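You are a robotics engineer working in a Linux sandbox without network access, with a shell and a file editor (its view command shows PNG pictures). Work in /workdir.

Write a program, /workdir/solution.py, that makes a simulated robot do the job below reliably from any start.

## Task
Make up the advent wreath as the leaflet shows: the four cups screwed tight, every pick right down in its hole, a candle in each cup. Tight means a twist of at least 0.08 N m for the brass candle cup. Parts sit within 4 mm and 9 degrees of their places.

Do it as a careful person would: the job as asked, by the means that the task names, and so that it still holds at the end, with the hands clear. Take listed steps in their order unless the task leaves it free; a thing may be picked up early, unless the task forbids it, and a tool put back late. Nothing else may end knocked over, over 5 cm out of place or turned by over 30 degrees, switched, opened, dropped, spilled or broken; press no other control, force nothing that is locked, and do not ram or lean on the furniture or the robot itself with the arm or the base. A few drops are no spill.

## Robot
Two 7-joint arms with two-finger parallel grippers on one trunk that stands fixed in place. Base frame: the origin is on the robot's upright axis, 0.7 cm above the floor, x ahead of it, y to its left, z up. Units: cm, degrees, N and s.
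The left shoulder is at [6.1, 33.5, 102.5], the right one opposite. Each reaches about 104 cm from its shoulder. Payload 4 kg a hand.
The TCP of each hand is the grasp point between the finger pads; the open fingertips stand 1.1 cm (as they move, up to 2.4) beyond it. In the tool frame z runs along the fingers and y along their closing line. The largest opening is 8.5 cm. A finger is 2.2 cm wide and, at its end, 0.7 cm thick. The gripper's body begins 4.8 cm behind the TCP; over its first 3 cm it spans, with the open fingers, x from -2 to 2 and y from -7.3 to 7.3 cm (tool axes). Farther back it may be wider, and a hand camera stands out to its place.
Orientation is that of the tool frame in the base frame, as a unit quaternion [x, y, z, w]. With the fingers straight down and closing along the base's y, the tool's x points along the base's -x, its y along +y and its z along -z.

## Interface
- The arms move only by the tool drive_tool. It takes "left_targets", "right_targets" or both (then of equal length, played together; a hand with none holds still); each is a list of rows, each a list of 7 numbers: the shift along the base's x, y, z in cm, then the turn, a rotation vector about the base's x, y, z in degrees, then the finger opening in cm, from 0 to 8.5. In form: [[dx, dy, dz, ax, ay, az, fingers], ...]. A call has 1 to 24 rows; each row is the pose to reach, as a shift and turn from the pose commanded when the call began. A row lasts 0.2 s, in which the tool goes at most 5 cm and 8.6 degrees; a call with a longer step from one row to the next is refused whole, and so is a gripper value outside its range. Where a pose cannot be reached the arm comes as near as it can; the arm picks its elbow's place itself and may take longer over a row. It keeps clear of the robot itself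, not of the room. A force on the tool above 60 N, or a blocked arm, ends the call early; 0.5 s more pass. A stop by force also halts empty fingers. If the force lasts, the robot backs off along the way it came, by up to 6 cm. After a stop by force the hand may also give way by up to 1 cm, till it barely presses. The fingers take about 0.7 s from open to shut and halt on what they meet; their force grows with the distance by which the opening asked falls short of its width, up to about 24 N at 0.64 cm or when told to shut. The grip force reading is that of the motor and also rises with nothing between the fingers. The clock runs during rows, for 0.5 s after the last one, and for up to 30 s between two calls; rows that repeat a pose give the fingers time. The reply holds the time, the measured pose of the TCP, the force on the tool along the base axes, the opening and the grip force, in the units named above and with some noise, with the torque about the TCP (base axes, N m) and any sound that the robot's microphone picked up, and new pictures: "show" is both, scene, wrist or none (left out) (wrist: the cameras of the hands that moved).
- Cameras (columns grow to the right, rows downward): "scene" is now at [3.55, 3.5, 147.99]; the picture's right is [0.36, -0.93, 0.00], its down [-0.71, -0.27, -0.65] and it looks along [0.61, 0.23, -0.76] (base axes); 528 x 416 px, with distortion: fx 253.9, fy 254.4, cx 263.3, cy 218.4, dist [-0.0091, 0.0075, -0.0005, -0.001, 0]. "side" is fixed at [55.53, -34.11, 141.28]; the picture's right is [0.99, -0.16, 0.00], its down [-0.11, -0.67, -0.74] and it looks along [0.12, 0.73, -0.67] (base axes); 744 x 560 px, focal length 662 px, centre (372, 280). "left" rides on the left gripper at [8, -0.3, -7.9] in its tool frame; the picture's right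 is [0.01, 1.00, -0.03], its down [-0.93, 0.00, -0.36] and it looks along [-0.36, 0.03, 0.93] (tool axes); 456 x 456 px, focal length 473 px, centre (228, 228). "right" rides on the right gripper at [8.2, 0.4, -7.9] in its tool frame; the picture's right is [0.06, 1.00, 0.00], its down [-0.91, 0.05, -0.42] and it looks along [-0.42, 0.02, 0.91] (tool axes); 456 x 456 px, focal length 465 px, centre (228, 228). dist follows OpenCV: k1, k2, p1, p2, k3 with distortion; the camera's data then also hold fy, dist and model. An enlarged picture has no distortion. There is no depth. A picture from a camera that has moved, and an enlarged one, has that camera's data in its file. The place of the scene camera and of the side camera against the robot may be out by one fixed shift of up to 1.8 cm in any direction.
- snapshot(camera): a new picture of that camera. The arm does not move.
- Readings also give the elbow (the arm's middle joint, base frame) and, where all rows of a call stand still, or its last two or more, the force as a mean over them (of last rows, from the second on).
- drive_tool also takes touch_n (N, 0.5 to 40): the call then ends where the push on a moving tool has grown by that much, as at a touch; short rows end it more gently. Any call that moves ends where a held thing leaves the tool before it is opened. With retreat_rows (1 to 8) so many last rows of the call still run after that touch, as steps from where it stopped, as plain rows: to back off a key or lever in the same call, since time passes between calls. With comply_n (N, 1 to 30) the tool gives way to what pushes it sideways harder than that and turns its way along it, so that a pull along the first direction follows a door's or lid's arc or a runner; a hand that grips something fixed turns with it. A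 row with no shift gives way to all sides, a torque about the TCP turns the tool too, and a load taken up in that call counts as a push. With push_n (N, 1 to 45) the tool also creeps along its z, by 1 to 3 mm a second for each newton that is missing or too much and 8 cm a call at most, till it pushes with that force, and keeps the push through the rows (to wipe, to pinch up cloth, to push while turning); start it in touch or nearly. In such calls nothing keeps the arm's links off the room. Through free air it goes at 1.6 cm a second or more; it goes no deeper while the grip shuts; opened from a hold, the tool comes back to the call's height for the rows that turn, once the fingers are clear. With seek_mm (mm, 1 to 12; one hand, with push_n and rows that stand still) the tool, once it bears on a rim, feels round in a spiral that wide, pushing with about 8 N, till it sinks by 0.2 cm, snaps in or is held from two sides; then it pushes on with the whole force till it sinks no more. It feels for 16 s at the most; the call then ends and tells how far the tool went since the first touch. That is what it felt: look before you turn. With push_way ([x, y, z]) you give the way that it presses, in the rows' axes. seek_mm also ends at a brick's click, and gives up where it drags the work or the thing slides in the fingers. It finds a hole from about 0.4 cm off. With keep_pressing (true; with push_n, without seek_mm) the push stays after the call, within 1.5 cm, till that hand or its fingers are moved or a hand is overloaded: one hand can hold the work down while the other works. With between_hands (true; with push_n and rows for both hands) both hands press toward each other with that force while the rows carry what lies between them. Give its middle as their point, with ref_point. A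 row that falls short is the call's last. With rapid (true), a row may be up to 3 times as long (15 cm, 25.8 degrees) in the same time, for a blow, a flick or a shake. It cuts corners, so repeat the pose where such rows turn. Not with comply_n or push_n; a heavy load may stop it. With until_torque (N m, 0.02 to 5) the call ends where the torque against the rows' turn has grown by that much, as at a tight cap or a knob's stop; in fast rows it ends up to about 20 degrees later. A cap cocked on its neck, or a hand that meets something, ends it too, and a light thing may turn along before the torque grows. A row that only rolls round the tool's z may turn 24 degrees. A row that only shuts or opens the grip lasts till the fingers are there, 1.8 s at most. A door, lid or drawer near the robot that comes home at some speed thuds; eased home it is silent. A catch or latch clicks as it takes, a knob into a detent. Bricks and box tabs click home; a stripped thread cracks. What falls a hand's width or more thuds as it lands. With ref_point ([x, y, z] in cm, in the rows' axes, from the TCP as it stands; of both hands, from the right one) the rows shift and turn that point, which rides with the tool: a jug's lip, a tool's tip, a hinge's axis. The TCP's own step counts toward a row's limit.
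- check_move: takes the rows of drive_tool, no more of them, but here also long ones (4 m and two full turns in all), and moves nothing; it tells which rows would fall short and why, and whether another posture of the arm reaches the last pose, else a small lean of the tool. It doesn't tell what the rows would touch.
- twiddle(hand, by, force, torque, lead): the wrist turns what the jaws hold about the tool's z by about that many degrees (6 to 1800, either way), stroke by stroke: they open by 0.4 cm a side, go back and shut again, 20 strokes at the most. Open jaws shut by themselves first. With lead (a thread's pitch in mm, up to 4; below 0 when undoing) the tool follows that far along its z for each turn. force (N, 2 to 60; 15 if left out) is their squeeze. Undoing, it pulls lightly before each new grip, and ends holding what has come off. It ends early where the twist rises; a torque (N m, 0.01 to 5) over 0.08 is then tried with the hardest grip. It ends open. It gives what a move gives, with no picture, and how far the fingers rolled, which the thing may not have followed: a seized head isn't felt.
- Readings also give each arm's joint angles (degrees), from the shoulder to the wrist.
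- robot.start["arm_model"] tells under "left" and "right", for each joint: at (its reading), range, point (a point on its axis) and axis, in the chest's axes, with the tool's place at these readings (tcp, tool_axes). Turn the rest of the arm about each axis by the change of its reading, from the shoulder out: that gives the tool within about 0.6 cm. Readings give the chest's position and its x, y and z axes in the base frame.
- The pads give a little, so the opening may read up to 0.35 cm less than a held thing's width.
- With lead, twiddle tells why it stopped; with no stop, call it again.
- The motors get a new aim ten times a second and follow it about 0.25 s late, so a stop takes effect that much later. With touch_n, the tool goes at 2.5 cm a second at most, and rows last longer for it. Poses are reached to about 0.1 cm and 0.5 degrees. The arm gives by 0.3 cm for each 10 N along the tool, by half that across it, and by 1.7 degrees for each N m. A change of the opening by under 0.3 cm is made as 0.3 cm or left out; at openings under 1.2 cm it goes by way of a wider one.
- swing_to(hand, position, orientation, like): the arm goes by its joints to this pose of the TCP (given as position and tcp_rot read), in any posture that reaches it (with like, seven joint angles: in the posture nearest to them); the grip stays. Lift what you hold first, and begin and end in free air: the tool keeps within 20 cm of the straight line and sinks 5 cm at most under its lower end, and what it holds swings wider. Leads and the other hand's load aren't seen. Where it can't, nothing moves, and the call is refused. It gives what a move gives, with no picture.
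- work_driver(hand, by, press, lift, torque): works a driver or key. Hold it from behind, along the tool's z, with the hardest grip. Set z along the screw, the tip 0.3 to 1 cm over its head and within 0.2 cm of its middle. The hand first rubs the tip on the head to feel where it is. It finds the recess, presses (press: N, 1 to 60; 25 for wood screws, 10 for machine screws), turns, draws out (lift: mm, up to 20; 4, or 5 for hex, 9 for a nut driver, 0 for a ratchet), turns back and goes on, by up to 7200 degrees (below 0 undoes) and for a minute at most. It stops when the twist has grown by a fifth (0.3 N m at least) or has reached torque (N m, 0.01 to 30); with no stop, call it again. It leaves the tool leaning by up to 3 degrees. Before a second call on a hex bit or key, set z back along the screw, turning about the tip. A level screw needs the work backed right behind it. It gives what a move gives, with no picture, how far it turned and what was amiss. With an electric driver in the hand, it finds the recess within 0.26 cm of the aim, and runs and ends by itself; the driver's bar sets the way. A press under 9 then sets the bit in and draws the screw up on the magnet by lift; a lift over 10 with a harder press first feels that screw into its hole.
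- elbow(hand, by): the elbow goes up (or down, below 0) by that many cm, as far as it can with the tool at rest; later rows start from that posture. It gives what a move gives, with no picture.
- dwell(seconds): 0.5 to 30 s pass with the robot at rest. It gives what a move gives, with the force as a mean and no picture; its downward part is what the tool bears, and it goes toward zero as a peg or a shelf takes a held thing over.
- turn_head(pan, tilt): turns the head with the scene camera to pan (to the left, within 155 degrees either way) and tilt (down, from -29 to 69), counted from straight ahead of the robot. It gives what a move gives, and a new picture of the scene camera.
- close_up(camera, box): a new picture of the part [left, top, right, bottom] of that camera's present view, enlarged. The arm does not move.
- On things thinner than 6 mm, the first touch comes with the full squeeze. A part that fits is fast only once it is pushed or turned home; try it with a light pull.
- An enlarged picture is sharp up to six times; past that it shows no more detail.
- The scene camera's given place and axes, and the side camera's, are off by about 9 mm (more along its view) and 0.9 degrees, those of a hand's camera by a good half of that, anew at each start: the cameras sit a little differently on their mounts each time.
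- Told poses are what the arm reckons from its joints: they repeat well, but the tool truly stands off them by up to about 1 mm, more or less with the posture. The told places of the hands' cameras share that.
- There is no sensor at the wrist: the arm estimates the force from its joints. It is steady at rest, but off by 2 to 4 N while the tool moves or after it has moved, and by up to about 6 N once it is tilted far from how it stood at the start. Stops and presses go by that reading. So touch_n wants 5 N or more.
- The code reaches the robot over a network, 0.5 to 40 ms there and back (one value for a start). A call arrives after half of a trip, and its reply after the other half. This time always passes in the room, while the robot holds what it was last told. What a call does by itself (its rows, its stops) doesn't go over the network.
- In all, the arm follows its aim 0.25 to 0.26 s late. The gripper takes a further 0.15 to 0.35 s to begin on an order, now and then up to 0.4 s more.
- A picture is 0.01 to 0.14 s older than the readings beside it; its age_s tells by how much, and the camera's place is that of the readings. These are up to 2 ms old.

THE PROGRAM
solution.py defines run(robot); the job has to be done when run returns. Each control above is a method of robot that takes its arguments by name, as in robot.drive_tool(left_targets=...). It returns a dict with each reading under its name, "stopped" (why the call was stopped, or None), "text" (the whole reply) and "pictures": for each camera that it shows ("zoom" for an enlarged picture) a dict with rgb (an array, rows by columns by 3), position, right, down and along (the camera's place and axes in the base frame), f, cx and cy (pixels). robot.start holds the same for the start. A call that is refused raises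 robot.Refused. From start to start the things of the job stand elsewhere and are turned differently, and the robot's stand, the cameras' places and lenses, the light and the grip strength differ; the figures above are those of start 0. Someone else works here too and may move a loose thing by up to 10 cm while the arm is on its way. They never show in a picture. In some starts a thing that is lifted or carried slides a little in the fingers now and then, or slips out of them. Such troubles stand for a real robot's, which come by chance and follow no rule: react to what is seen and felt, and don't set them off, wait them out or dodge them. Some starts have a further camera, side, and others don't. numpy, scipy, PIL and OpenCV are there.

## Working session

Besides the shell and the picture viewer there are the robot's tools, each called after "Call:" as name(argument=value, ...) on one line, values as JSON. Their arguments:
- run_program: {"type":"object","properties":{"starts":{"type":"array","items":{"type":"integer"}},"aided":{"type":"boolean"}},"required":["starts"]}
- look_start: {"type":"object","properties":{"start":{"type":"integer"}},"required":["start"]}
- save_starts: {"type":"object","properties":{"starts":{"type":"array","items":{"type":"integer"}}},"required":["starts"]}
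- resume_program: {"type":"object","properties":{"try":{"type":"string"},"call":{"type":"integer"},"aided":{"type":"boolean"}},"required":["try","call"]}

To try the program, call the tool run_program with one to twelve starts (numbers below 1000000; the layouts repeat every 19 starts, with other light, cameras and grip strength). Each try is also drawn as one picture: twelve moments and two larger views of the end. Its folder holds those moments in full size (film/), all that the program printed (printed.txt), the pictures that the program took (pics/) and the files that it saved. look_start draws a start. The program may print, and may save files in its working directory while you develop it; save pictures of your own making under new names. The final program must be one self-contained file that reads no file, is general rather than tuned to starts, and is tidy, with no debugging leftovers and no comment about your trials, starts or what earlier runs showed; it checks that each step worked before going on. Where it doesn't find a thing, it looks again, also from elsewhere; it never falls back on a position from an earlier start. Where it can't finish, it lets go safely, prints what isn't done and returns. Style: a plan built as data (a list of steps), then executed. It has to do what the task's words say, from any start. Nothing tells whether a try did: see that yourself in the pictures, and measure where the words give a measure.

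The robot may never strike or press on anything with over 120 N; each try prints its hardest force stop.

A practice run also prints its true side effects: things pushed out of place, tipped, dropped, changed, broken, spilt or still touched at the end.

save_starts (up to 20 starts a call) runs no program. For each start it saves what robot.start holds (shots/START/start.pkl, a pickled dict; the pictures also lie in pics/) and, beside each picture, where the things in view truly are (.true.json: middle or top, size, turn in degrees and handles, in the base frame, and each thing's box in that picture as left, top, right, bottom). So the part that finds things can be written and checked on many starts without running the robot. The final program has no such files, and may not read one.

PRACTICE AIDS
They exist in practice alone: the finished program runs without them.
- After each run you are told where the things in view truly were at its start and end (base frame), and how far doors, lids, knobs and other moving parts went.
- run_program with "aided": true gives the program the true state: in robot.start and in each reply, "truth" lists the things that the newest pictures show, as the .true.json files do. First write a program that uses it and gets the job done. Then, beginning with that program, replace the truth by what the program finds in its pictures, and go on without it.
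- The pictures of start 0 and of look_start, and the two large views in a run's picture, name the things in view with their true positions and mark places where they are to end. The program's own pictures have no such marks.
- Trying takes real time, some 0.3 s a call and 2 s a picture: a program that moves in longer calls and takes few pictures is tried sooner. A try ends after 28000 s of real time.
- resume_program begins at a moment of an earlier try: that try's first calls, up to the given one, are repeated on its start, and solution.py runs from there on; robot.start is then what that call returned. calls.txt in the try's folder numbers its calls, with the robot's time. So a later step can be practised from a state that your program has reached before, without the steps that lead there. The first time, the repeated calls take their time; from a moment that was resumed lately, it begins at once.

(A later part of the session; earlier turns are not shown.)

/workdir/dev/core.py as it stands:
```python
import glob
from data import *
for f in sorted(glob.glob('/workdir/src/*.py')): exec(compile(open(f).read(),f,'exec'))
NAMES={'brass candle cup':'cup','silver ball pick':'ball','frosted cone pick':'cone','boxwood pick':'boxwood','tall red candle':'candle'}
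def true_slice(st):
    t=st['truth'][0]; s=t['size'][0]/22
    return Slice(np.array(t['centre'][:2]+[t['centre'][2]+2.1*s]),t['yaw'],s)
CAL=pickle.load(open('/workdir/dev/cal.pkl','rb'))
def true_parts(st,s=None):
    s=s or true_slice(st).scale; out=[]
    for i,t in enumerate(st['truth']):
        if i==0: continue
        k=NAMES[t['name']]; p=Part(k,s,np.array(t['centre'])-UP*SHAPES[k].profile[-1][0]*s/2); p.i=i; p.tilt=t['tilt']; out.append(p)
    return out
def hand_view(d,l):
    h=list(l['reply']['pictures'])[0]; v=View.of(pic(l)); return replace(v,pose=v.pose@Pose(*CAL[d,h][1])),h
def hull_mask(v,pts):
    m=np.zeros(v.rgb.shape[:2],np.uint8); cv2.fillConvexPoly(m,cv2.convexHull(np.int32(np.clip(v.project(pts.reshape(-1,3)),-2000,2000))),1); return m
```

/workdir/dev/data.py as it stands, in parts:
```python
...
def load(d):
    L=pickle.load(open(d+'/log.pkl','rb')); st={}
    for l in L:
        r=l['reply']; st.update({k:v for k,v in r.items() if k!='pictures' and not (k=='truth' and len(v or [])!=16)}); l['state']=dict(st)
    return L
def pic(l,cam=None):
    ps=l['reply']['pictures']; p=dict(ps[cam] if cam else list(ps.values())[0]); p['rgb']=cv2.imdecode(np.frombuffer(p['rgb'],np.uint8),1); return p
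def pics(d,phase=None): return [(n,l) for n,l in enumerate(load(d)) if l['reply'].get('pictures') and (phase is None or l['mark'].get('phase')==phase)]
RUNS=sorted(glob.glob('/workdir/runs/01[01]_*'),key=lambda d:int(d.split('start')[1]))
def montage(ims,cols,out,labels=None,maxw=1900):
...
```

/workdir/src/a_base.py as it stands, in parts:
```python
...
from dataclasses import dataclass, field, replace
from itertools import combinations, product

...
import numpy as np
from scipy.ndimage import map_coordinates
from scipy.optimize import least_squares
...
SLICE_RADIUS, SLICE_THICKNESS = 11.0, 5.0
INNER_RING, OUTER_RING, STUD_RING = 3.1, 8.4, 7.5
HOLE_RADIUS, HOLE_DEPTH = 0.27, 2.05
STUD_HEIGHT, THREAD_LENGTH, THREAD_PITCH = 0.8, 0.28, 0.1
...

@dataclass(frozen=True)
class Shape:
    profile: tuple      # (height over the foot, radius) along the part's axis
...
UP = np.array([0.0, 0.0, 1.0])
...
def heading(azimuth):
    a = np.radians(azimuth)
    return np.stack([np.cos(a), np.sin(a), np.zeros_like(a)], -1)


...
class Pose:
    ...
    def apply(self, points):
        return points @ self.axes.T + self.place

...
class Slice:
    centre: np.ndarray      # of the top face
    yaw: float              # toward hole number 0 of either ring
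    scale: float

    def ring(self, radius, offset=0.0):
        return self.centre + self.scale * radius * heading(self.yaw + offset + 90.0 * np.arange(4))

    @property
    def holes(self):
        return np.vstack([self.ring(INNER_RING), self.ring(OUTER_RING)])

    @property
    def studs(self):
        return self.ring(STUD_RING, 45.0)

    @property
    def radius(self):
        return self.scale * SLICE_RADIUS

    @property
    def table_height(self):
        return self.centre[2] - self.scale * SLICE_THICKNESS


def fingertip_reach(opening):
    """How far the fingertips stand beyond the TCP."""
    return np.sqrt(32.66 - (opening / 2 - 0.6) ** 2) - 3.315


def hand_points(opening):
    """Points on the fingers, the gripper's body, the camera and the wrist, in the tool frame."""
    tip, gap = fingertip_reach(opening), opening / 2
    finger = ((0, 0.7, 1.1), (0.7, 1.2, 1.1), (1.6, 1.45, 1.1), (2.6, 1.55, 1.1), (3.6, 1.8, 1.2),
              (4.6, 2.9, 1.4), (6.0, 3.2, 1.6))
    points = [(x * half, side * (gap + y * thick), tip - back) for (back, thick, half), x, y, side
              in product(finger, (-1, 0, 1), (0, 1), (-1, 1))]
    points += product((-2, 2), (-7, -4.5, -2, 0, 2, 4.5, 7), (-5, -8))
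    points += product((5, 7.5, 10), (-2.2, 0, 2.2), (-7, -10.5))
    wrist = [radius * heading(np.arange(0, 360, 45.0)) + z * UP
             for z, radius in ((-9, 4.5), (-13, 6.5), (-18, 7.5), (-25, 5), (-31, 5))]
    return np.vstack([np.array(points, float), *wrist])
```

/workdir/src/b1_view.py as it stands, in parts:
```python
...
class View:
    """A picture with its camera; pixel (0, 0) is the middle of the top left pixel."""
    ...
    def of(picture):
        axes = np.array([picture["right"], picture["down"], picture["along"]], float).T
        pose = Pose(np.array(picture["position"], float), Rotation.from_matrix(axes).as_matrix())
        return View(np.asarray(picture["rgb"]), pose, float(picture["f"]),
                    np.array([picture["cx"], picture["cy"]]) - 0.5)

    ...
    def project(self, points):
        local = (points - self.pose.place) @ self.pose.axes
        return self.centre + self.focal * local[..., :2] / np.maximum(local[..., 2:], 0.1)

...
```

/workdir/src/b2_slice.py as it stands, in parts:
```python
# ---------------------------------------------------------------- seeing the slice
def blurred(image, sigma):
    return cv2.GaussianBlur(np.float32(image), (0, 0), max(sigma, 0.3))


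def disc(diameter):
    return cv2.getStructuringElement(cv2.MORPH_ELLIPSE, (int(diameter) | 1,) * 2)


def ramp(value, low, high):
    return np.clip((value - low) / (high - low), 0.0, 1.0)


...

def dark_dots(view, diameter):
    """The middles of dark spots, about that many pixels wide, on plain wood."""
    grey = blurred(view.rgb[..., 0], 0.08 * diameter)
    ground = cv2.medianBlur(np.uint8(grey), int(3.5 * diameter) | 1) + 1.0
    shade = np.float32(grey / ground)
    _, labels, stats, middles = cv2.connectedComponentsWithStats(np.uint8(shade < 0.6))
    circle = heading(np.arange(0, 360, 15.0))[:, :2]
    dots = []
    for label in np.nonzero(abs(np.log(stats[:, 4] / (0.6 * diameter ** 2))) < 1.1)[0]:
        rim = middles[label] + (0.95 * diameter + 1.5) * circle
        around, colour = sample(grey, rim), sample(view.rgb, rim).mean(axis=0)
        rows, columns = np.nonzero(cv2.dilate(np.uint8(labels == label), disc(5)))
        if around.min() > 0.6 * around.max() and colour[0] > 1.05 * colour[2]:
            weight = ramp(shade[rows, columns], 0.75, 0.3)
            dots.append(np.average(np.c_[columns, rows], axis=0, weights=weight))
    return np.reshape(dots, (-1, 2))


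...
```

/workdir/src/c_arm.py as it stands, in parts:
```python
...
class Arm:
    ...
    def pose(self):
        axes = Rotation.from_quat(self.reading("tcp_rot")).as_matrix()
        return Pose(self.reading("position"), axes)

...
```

View /workdir/v/a.png

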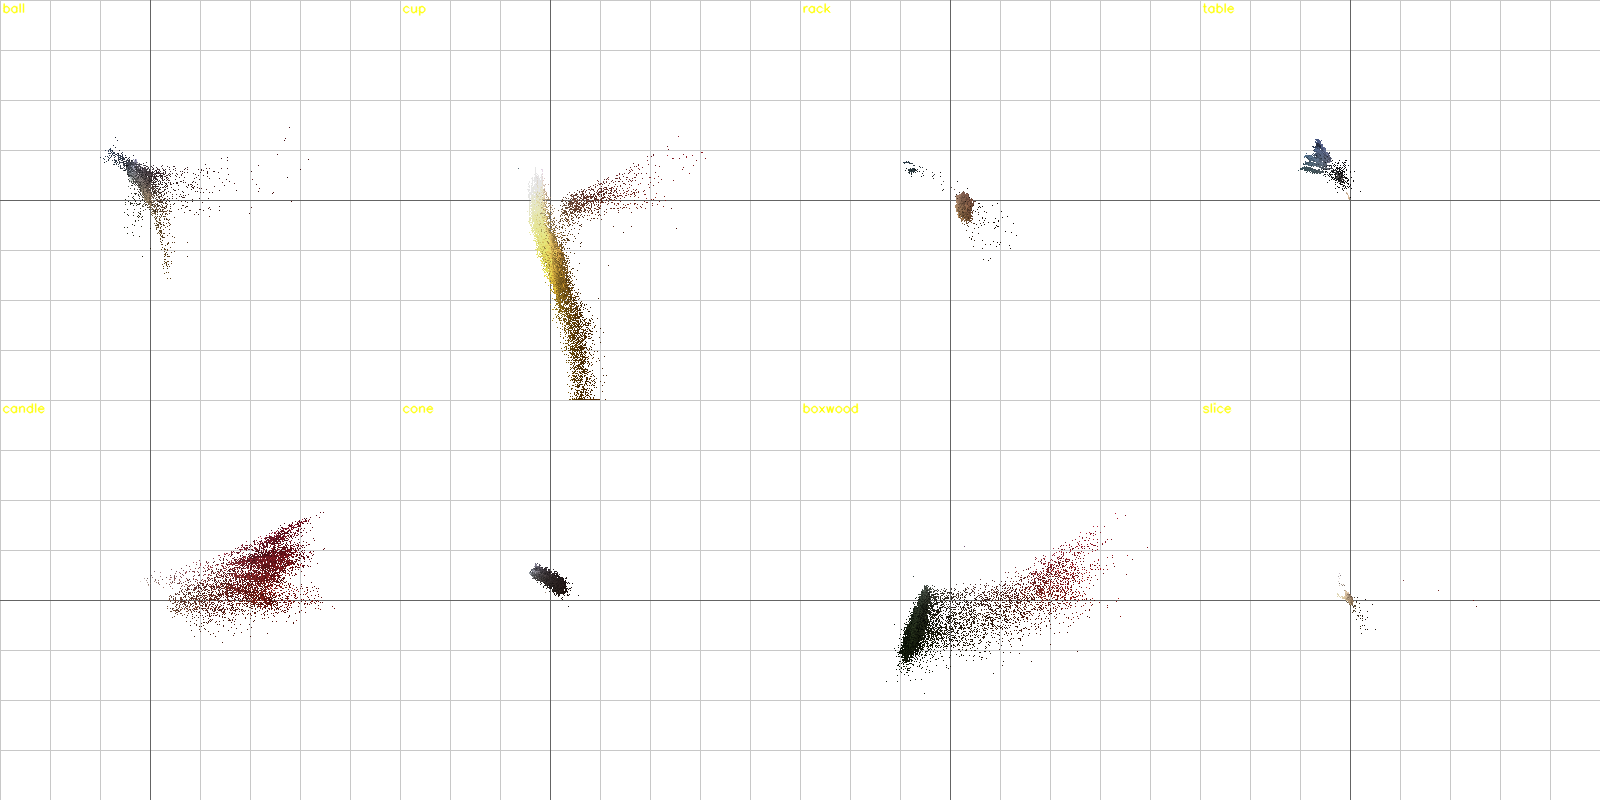

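```bash
cd /workdir && sed -i 's/= 3.1, 8.4, 7.5/= 3.1, 8.4, 7.6/; s/HOLE_DEPTH = 0.27, 2.05/HOLE_DEPTH = 0.27, 2.0/; s/^from itertools import combinations, product/from functools import cached_property\nfrom itertools import product/; s/^from scipy.ndimage import map_coordinates/from scipy.ndimage import gaussian_filter1d, uniform_filter1d/' src/a_base.py && python3 - <<'E'
s=open('/workdir/src/b2_slice.py').read()
a=s.index('def blurred'); b=s.index('def dark_dots')
helpers=s[a:b]; open('/workdir/src/b2_slice.py','w').write(s[:a]+s[b:])
v=open('/workdir/src/b1_view.py').read()
v=v.replace('@dataclass(frozen=True)\nclass View',helpers+'@dataclass(frozen=True)\nclass View')
v=v.replace("    centre: np.ndarray\n","""    centre: np.ndarray
    wood: np.ndarray = None     # the colour that this camera gives to the slice's top
    hand: tuple = ()            # clouds of points on the fingers and on what they hold
""")
v=v.rstrip()+'''

    def mask(self, clouds):
        """1 on the convex hulls of the clouds of points, 0 elsewhere."""
        mask = np.zeros(self.rgb.shape[:2], np.uint8)
        for cloud in clouds:
            corners = np.int32(16 * np.clip(self.project(cloud.reshape(-1, 3)), -5000, 5000))
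            cv2.fillConvexPoly(mask, cv2.convexHull(corners), 1, shift=4)
        return mask

    @cached_property
    def clear(self):
        """1 where the hand does not block the picture, 0 where it does and along the border."""
        free = 1 - cv2.dilate(self.mask(self.hand), disc(13))
        return np.float32(np.pad(free[2:-2, 2:-2], 2))

    @cached_property
    def tones(self):
        """The logarithms of red, green and blue, each 0 on the slice's wood."""
        return np.float32(np.log(blurred(self.rgb, 0.9) / self.wood + 0.03))

    @cached_property
    def stuff(self):
        """For each material, how much each pixel looks like it, from 0 to 1."""
        red, green, blue = np.moveaxis(self.tones, -1, 0)
        red, blue, light = red - green, blue - green, np.exp(green)
        wax = ramp(red + 0.4 * blue, 0.3, 0.7)
        leaf = ramp(red, -0.08, -0.2) * ramp(blue, 0.2, 0.08) * ramp(light, 0.7, 0.5)
        glare = ramp(np.float32(self.rgb[..., :2].min(axis=-1)), 238, 250)
        grey = ramp(blue - red, 0.12, 0.28) * ramp(blue - red, 0.62, 0.5) * (1 - leaf)
        brown = ramp(light, 0.32, 0.2) * ramp(abs(red), 0.3, 0.2) * ramp(blue, 0.0, 0.1)
        return {"cup": np.maximum(ramp(blue, -0.15, -0.35) * (1 - leaf) * (1 - wax), glare),
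                "candle": wax,
                "boxwood": leaf,
                "ball": grey,
                "cone": np.maximum(grey, brown),
                "paper": grey * ramp(light, 0.35, 0.5),
                "rack": ramp(abs(red - 0.14), 0.14, 0.08) * ramp(abs(blue + 0.05), 0.2, 0.14)}


'''
open('/workdir/src/b1_view.py','w').write(v)
a=open('/workdir/src/a_base.py').read()
i=a.index('def hand_points')
a=a[:i]+'''def finger_points(opening):
    """A cloud of points on each of the two fingers, in the tool frame."""
    tip, gap = fingertip_reach(opening), opening / 2
    sections = ((0, 0.7, 1.1), (0.7, 1.2, 1.1), (1.6, 1.45, 1.1), (2.6, 1.55, 1.1),
                (3.6, 1.8, 1.2), (4.6, 2.9, 1.4), (6.0, 3.2, 1.6))
    return np.array([[(x * half_width, side * (gap + y * thickness), tip - back)
                      for (back, thickness, half_width), x, y
                      in product(sections, (-1, 0, 1), (0, 1))] for side in (-1, 1)])


def hand_points(opening):
    """Points on the fingers, the gripper's body, the camera and the wrist, in the tool frame."""
    body = product((-2, 2), (-7, -4.5, -2, 0, 2, 4.5, 7), (-5, -8))
    camera = product((5, 7.5, 10), (-2.2, 0, 2.2), (-7, -10.5))
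    wrist = [radius * heading(np.arange(0, 360, 45.0)) + z * UP
             for z, radius in ((-9, 4.5), (-13, 6.5), (-18, 7.5), (-25, 5), (-31, 5))]
    return np.vstack([*finger_points(opening), *body, *camera, *wrist])


'''
open('/workdir/src/a_base.py','w').write(a)
c=open('/workdir/dev/core.py').read()
i=c.index('def hand_view'); j=c.index('def hull_mask')
c=c[:i]+'''WB=pickle.load(open('/workdir/dev/wb.pkl','rb'))
def tool_pose(st,h): return Pose(np.array(st[h+'_position']),Rotation.from_quat(st[h+'_tcp_rot']).as_matrix())
def hand_view(d,l):
    h=list(l['reply']['pictures'])[0]; v=View.of(pic(l)); st=l['state']
    return replace(v,pose=v.pose@Pose(*CAL[d,h][1]),wood=WB[d,h],hand=tuple(tool_pose(st,h).apply(finger_points(min(8.5,st[h+'_width']))))),h
'''+c[j:]
open('/workdir/dev/core.py','w').write(c)
E
cd dev; cat > t_map.py <<'E'
from core import *
ims=[];lab=[]
for k,d in enumerate(RUNS):
    P=pics(d,'survey')+pics(d,'look')+pics(d,'check')
    n,l=P[[1,8,10,-1,3,1,9,10,-5,1,20,1,9,11,-2][k]]
    v,h=hand_view(d,l); S=v.stuff
    col=sum(S[a][...,None]*np.array(c) for a,c in dict(cup=(255,255,0),candle=(255,0,0),boxwood=(0,255,0),ball=(0,120,0),cone=(60,60,255),rack=(120,60,0)).items())*v.clear[...,None]+(1-v.clear[...,None])*v.rgb
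    ims+=[v.rgb,np.uint8(np.clip(col,0,255))]; lab+=[d[-7:]+f' {n}','']
montage(ims,6,'../v/a.png',lab)
E
python3 t_map.py
```

```text
(no output)
```

View /workdir/v/a.png

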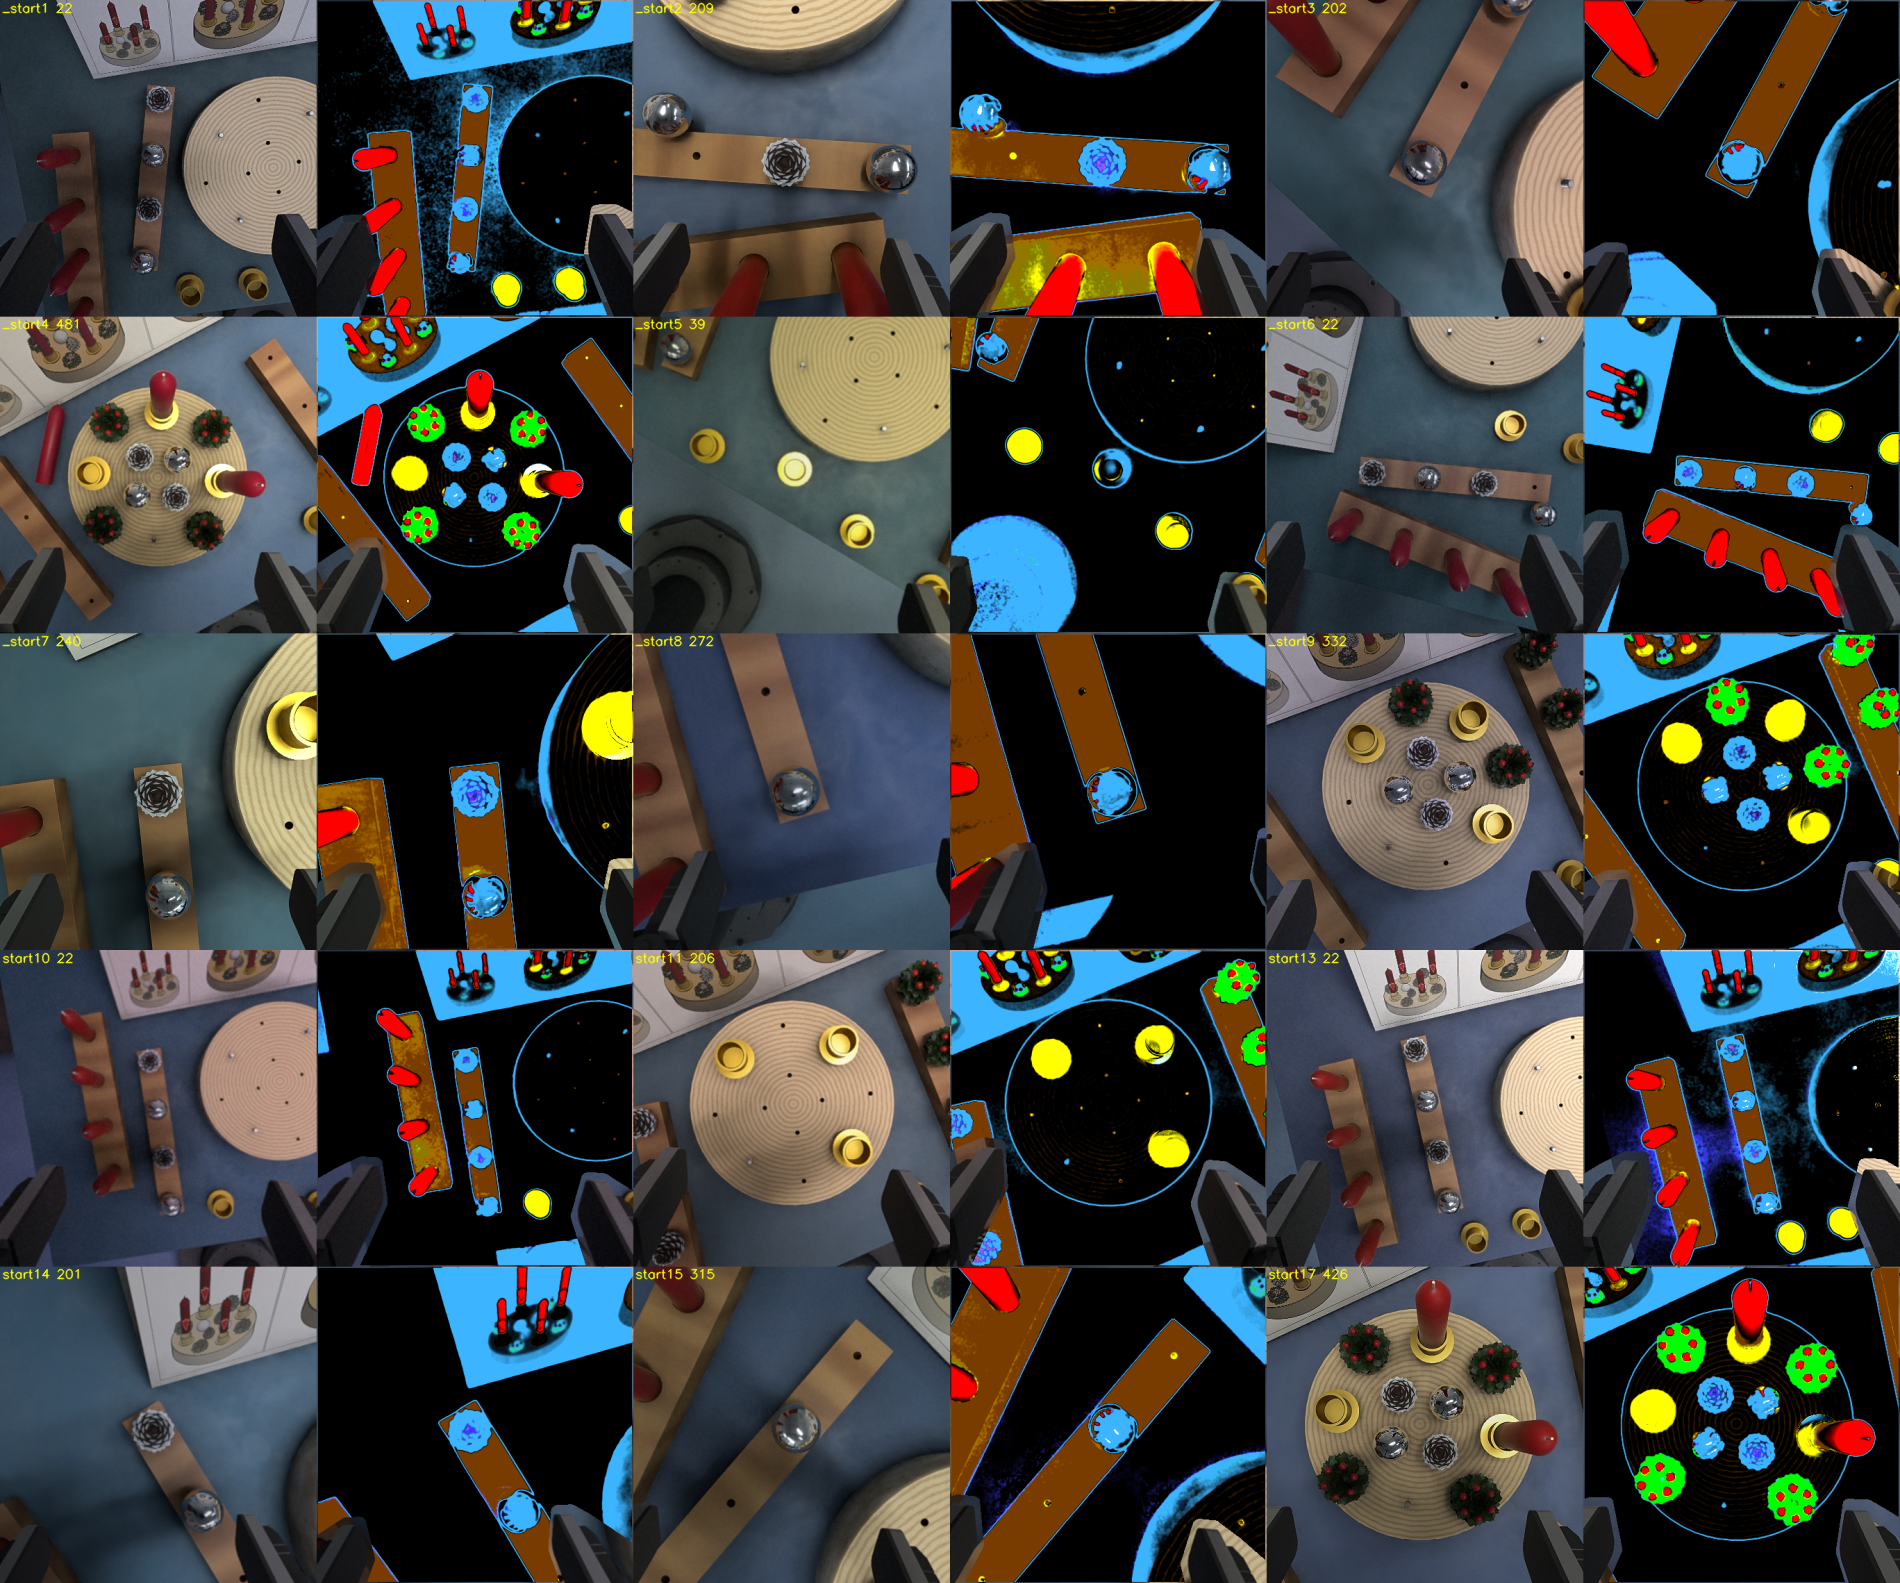

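```bash
cd /workdir && ls && wc -l src/* dev/* && cat src/a_base.py
```

```text
dev
last.sh
mont.py
pics
runs
shots
solution.py
src
start0
summ.py
v
  232 src/a_base.py
  110 src/b1_view.py
   82 src/b2_slice.py
  151 src/c_arm.py
  209 dev/aided_job.py
    9 dev/cal.pkl
   40 dev/cal0.py
   21 dev/core.py
   20 dev/data.py
   23 dev/e1.py
   34 dev/e2.py
   18 dev/e3.py
   21 dev/e4.py
   72 dev/lib0.py
   32 dev/prof.py
   18 dev/slides.py
   17 dev/t_cal.py
   39 dev/t_col.py
    9 dev/t_map.py
    0 dev/wb.pkl
   28 dev/wrap.py
 1185 total
"""Makes up the advent wreath: cups screwed on, picks pushed home, candles set in.

Units are cm, degrees, N and N m; places are in the robot's base frame.
"""
from dataclasses import dataclass, field, replace
from functools import cached_property
from itertools import product

import cv2
import numpy as np
from scipy.ndimage import gaussian_filter1d, uniform_filter1d
from scipy.optimize import least_squares
from scipy.spatial.transform import Rotation

# ---------------------------------------------------------------- the kit
# Its proportions for a slice of 22 cm; the true size is measured at the start.
SLICE_RADIUS, SLICE_THICKNESS = 11.0, 5.0
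INNER_RING, OUTER_RING, STUD_RING = 3.1, 8.4, 7.6
HOLE_RADIUS, HOLE_DEPTH = 0.27, 2.0
STUD_HEIGHT, THREAD_LENGTH, THREAD_PITCH = 0.8, 0.28, 0.1
CUP_HEIGHT, CUP_DEPTH, FLANGE_HEIGHT = 3.2, 2.0, 1.15
RACK_HEIGHT = 2.6
LEAFLET_LEAN = 24.0


@dataclass(frozen=True)
class Shape:
    profile: tuple      # (height over the foot, radius) along the part's axis
    grip_height: float
    grip_width: float


SHAPES = {
    "cup": Shape(((0, 1.1), (0.55, 1.1), (0.85, 1.95), (1.1, 2.0), (1.15, 1.35), (3.0, 1.35),
                  (3.2, 1.42)), 2.1, 2.7),
    "ball": Shape(((0, 0.25), (2.3, 0.25), (2.77, 1.13), (3.3, 1.48), (3.9, 1.6), (4.5, 1.48),
                   (5.03, 1.13), (5.38, 0.6), (5.5, 0.0)), 3.9, 3.17),
    "cone": Shape(((0, 0.25), (2.2, 0.25), (2.4, 1.35), (3.0, 1.55), (3.8, 1.5), (4.9, 1.2),
                   (5.8, 0.6), (6.1, 0.0)), 3.8, 2.95),
    "boxwood": Shape(((0, 0.25), (2.2, 0.25), (2.4, 2.05), (3.1, 2.15), (4.1, 1.9), (4.8, 1.4),
                      (5.4, 0.0)), 3.8, 4.3),
    "candle": Shape(((0, 0.95), (0.2, 1.08), (9.0, 1.08), (9.9, 0.55), (10.2, 0.1),
                     (11.0, 0.08)), 7.2, 2.16),
}

# ---------------------------------------------------------------- the robot
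UPPER_ARM, FOREARM, WRIST_TO_TCP = 42.1, 31.4, 31.0
NEAREST_WRIST, FARTHEST_WRIST = 29.0, 71.5
MAX_OPENING = 8.5
UP = np.array([0.0, 0.0, 1.0])


class Setback(Exception):
    """A step went wrong in a way that a fresh look and another try may mend."""


# ---------------------------------------------------------------- geometry
def norm(v):
    return np.linalg.norm(v, axis=-1)


def unit(v):
    return v / norm(v)[..., None]


def wrap(angle, period=360.0):
    return (angle + period / 2) % period - period / 2


def heading(azimuth):
    a = np.radians(azimuth)
    return np.stack([np.cos(a), np.sin(a), np.zeros_like(a)], -1)


def azimuth_of(v):
    return np.degrees(np.arctan2(v[..., 1], v[..., 0]))


def angle_between(a, b):
    return np.degrees(np.arctan2(norm(np.cross(a, b)), np.sum(a * b, -1)))


def turn(rotvec):
    return Rotation.from_rotvec(rotvec, degrees=True).as_matrix()


def rotvec_of(matrix):
    return Rotation.from_matrix(matrix).as_rotvec(degrees=True)


def swing(a, b):
    """The rotation vector that takes direction a to direction b by the shortest way."""
    axis = np.cross(a, b)
    return axis / max(norm(axis), 1e-9) * angle_between(a, b)


def tool_axes(azimuth, tilt=0.0, roll=0.0):
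    """Fingers down with the camera toward the azimuth, then leaning that way, then rolled."""
    return Rotation.from_euler("ZYZ", [azimuth, 180 - tilt, 180 + roll], degrees=True).as_matrix()


@dataclass(frozen=True)
class Pose:
    place: np.ndarray
    axes: np.ndarray

    def __matmul__(self, other):
        return Pose(self.apply(other.place), self.axes @ other.axes)

    def apply(self, points):
        return points @ self.axes.T + self.place

    def inverse(self):
        return Pose(-self.place @ self.axes, self.axes.T)

    def shifted(self, by):
        return Pose(self.place + by, self.axes)

    def turned(self, rotvec, pivot):
        matrix = turn(rotvec)
        return Pose(pivot + matrix @ (self.place - pivot), matrix @ self.axes)

    @property
    def wrist(self):
        return self.place - WRIST_TO_TCP * self.axes[:, 2]


@dataclass(eq=False)
class Part:
    kind: str
    scale: float
    foot: np.ndarray
    axis: np.ndarray = field(default_factory=UP.copy)

    @property
    def profile(self):
        return self.scale * np.array(SHAPES[self.kind].profile)

    @property
    def width(self):
        return self.scale * SHAPES[self.kind].grip_width

    @property
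    def middle(self):
        """The point on the axis that the fingers close on."""
        return self.at(SHAPES[self.kind].grip_height)

    @property
    def upright(self):
        return angle_between(self.axis, UP) < 15

    def at(self, height):
        return self.foot + self.scale * height * self.axis

    def moved(self, pose):
        return Part(self.kind, self.scale, pose.apply(self.foot), pose.axes @ self.axis)

    def rings(self, count, profile=None):
        """Points round the part's surface: one ring for each step of the profile."""
        height, radius = (self.profile if profile is None else profile).T[..., None, None]
        round_about = heading(np.arange(count) * 360 / count) @ turn(swing(UP, self.axis)).T
        return self.foot + height * self.axis + radius * round_about

    def skin(self):
        height, radius = self.profile.T
        steps = np.union1d(height, np.arange(0, height[-1], 1.5))
        return self.rings(8, np.c_[steps, np.interp(steps, height, radius)]).reshape(-1, 3)

    def distance(self, points):
        """How far the points are from the part; below 0 inside it."""
        along = (points - self.foot) @ self.axis
        out = norm(points - self.foot - along[..., None] * self.axis)
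        profile = self.profile
        return np.min([cylinder_distance(out, along, (r0 + r1) / 2, h0, h1)
                       for (h0, r0), (h1, r1) in zip(profile, profile[1:])], axis=0)


def cylinder_distance(out, along, radius, low, high):
    side, end = out - radius, np.maximum(low - along, along - high)
    return np.hypot(np.maximum(side, 0), np.maximum(end, 0)) + np.minimum(np.maximum(side, end), 0)


@dataclass(frozen=True)
class Slice:
    centre: np.ndarray      # of the top face
    yaw: float              # toward hole number 0 of either ring
    scale: float

    def ring(self, radius, offset=0.0):
        return self.centre + self.scale * radius * heading(self.yaw + offset + 90.0 * np.arange(4))

    @property
    def holes(self):
        return np.vstack([self.ring(INNER_RING), self.ring(OUTER_RING)])

    @property
    def studs(self):
        return self.ring(STUD_RING, 45.0)

    @property
    def radius(self):
        return self.scale * SLICE_RADIUS

    @property
    def table_height(self):
        return self.centre[2] - self.scale * SLICE_THICKNESS


def fingertip_reach(opening):
    """How far the fingertips stand beyond the TCP."""
    return np.sqrt(32.66 - (opening / 2 - 0.6) ** 2) - 3.315


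def finger_points(opening):
    """A cloud of points on each of the two fingers, in the tool frame."""
    tip, gap = fingertip_reach(opening), opening / 2
    sections = ((0, 0.7, 1.1), (0.7, 1.2, 1.1), (1.6, 1.45, 1.1), (2.6, 1.55, 1.1),
                (3.6, 1.8, 1.2), (4.6, 2.9, 1.4), (6.0, 3.2, 1.6))
    return np.array([[(x * half_width, side * (gap + y * thickness), tip - back)
                      for (back, thickness, half_width), x, y
                      in product(sections, (-1, 0, 1), (0, 1))] for side in (-1, 1)])


def hand_points(opening):
    """Points on the fingers, the gripper's body, the camera and the wrist, in the tool frame."""
    body = product((-2, 2), (-7, -4.5, -2, 0, 2, 4.5, 7), (-5, -8))
    camera = product((5, 7.5, 10), (-2.2, 0, 2.2), (-7, -10.5))
    wrist = [radius * heading(np.arange(0, 360, 45.0)) + z * UP
             for z, radius in ((-9, 4.5), (-13, 6.5), (-18, 7.5), (-25, 5), (-31, 5))]
    return np.vstack([*finger_points(opening), *body, *camera, *wrist])
```

```bash
cd /workdir && cat src/b1_view.py src/b2_slice.py
```

```text
# ---------------------------------------------------------------- pictures
def blurred(image, sigma):
    return cv2.GaussianBlur(np.float32(image), (0, 0), max(sigma, 0.3))


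def disc(diameter):
    return cv2.getStructuringElement(cv2.MORPH_ELLIPSE, (int(diameter) | 1,) * 2)


def ramp(value, low, high):
    return np.clip((value - low) / (high - low), 0.0, 1.0)


def sample(image, pixels):
    """The image's values at the pixels, interpolated."""
    flat = np.float32(pixels).reshape(-1, pixels.shape[-2], 2)
    values = cv2.remap(image, flat, None, cv2.INTER_LINEAR, borderMode=cv2.BORDER_REPLICATE)
    return values.reshape(pixels.shape[:-1] + image.shape[2:])


def peaks(image, spacing, count):
    """The pixels of the image's highest peaks, the highest first."""
    rows, columns = np.nonzero((image == cv2.dilate(image, disc(2 * spacing))) & (image > 0))
    return np.c_[columns, rows][np.argsort(-image[rows, columns])[:count]].astype(float)


@dataclass(frozen=True)
class View:
    """A picture with its camera; pixel (0, 0) is the middle of the top left pixel."""
    rgb: np.ndarray
    pose: Pose
    focal: float
    centre: np.ndarray
    wood: np.ndarray = None     # the colour that this camera gives to the slice's top
    hand: tuple = ()            # clouds of points on the fingers and on what they hold

    @staticmethod
    def of(picture):
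        axes = np.array([picture["right"], picture["down"], picture["along"]], float).T
        pose = Pose(np.array(picture["position"], float), Rotation.from_matrix(axes).as_matrix())
        return View(np.asarray(picture["rgb"]), pose, float(picture["f"]),
                    np.array([picture["cx"], picture["cy"]]) - 0.5)

    @property
    def size(self):
        return np.array(self.rgb.shape[1::-1])

    def project(self, points):
        local = (points - self.pose.place) @ self.pose.axes
        return self.centre + self.focal * local[..., :2] / np.maximum(local[..., 2:], 0.1)

    def rays(self, pixels):
        flat = (pixels - self.centre) / self.focal
        return unit(np.concatenate([flat, np.ones_like(flat[..., :1])], -1) @ self.pose.axes.T)

    def on_level(self, pixels, height):
        """Where the pixels' rays meet the level plane at that height."""
        rays = self.rays(pixels)
        return self.pose.place + rays * (height - self.pose.place[2]) / rays[..., 2:]

    def pixels_per_cm(self, point):
        return self.focal / ((point - self.pose.place) @ self.pose.axes[:, 2])

    def shows(self, points, margin=0.0):
        pixels = self.project(points)
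        return np.all((pixels >= margin) & (pixels <= self.size - 1 - margin), axis=-1)

    def box_round(self, point, radius):
        half = np.minimum(radius * self.pixels_per_cm(point) / self.size[1], 0.5) * self.size
        middle = np.clip(self.project(point), half, self.size - half)
        return [int(round(x)) for x in (*(middle - half), *(middle + half))]

    def mask(self, clouds):
        """1 on the convex hulls of the clouds of points, 0 elsewhere."""
        mask = np.zeros(self.rgb.shape[:2], np.uint8)
        for cloud in clouds:
            corners = np.int32(16 * np.clip(self.project(cloud.reshape(-1, 3)), -5000, 5000))
            cv2.fillConvexPoly(mask, cv2.convexHull(corners), 1, shift=4)
        return mask

    @cached_property
    def clear(self):
        """1 where the hand does not block the picture, 0 where it does and along the border."""
        free = 1 - cv2.dilate(self.mask(self.hand), disc(13))
        return np.float32(np.pad(free[2:-2, 2:-2], 2))

    @cached_property
    def tones(self):
        """The logarithms of red, green and blue, each 0 on the slice's wood."""
        return np.float32(np.log(blurred(self.rgb, 0.9) / self.wood + 0.03))

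    @cached_property
    def stuff(self):
        """For each material, how much each pixel looks like it, from 0 to 1."""
        red, green, blue = np.moveaxis(self.tones, -1, 0)
        red, blue, light = red - green, blue - green, np.exp(green)
        wax = ramp(red + 0.4 * blue, 0.3, 0.7)
        leaf = ramp(red, -0.08, -0.2) * ramp(blue, 0.2, 0.08) * ramp(light, 0.7, 0.5)
        glare = ramp(np.float32(self.rgb[..., :2].min(axis=-1)), 238, 250)
        grey = ramp(blue - red, 0.12, 0.28) * ramp(blue - red, 0.62, 0.5) * (1 - leaf)
        brown = ramp(light, 0.32, 0.2) * ramp(abs(red), 0.3, 0.2) * ramp(blue, 0.0, 0.1)
        return {"cup": np.maximum(ramp(blue, -0.15, -0.35) * (1 - leaf) * (1 - wax), glare),
                "candle": wax,
                "boxwood": leaf,
                "ball": grey,
                "cone": np.maximum(grey, brown),
                "paper": grey * ramp(light, 0.35, 0.5),
                "rack": ramp(abs(red - 0.14), 0.14, 0.08) * ramp(abs(blue + 0.05), 0.2, 0.14)}


# ---------------------------------------------------------------- seeing the slice
def dark_dots(view, diameter):
    """The middles of dark spots, about that many pixels wide, on plain wood."""
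    grey = blurred(view.rgb[..., 0], 0.08 * diameter)
    ground = cv2.medianBlur(np.uint8(grey), int(3.5 * diameter) | 1) + 1.0
    shade = np.float32(grey / ground)
    _, labels, stats, middles = cv2.connectedComponentsWithStats(np.uint8(shade < 0.6))
    circle = heading(np.arange(0, 360, 15.0))[:, :2]
    dots = []
    for label in np.nonzero(abs(np.log(stats[:, 4] / (0.6 * diameter ** 2))) < 1.1)[0]:
        rim = middles[label] + (0.95 * diameter + 1.5) * circle
        around, colour = sample(grey, rim), sample(view.rgb, rim).mean(axis=0)
        rows, columns = np.nonzero(cv2.dilate(np.uint8(labels == label), disc(5)))
        if around.min() > 0.6 * around.max() and colour[0] > 1.05 * colour[2]:
            weight = ramp(shade[rows, columns], 0.75, 0.3)
            dots.append(np.average(np.c_[columns, rows], axis=0, weights=weight))
    return np.reshape(dots, (-1, 2))


def as_complex(points):
    return points[..., 0] + 1j * points[..., 1]


def pattern_fits(seen, pattern):
    """Each way to lay two points of a flat pattern on two seen points, turning and scaling it.

    Points are complex numbers. Returns, for each way, the pattern's origin, its factor
    and how many of its points then lie on a seen one."""
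    first, second = np.triu_indices(len(seen), 1)
    one, other = np.nonzero(1 - np.eye(len(pattern)))
    factor = np.divide.outer(seen[first] - seen[second], pattern[one] - pattern[other])
    origin = (seen[first, None] - factor * pattern[one]).ravel()
    factor = factor.ravel()
    gaps = abs((origin[:, None] + np.outer(factor, pattern))[..., None] - seen)
    misses = gaps.min(axis=-1, initial=np.inf) / abs(factor)[:, None]
    return origin, factor, ramp(misses, 0.6, 0.1).sum(axis=1)


def spot_slice(view, near):
    """The slice, told by its eight holes and taken to be of nominal size, or None."""
    dots = dark_dots(view, 2 * HOLE_RADIUS * view.pixels_per_cm(near))[:40]
    seen = as_complex(view.on_level(dots, near[2]))
    origin, factor, hits = pattern_fits(seen, as_complex(Slice(np.zeros(3), 0.0, 1.0).holes))
    hits[abs(np.log(abs(factor))) > 0.35] = 0
    if hits.max(initial=0) < 6:
        return None
    origin, factor = origin[hits.argmax()], factor[hits.argmax()]
    offset = np.array([origin.real, origin.imag, near[2]]) - view.pose.place
    return Slice(view.pose.place + offset / abs(factor), np.degrees(np.angle(factor)), 1.0)


def sight_holes(view, guess):
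    """Which holes of the bare slice show at which pixels: (numbers, pixels), or None."""
    spotted = spot_slice(view, guess.centre)
    if spotted is None:
        return None
    holes = replace(spotted, yaw=guess.yaw + wrap(spotted.yaw - guess.yaw, 90.0)).holes
    resolution = view.pixels_per_cm(guess.centre)
    dots = dark_dots(view, 2 * HOLE_RADIUS * resolution)
    gaps = norm(view.project(holes)[:, None] - dots)
    numbers = np.nonzero(gaps.min(axis=1) < 0.5 * resolution)[0]
    return numbers, dots[gaps.argmin(axis=1)[numbers]]


def adjust(sightings, guess):
    """Fits the slice and the camera's true seat on its hand to holes seen from several sides.

    Returns the slice, the camera's correction and the pixels of misfit that are left."""
    def unpack(x):
        return Slice(x[:3], x[3], x[4]), Pose(x[5:8], turn(x[8:]))

    def misfit(x):
        wood, correction = unpack(x)
        errors = [replace(view, pose=view.pose @ correction).project(wood.holes[numbers]) - pixels
                  for view, numbers, pixels in sightings]
        return np.concatenate([np.vstack(errors).ravel(), x[5:], [10 * (x[4] - 1)]])

    start = np.r_[guess.centre, guess.yaw, guess.scale, np.zeros(6)]
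    fit = least_squares(misfit, start, loss="soft_l1", x_scale="jac")
    return (*unpack(fit.x), np.median(abs(fit.fun)))
```

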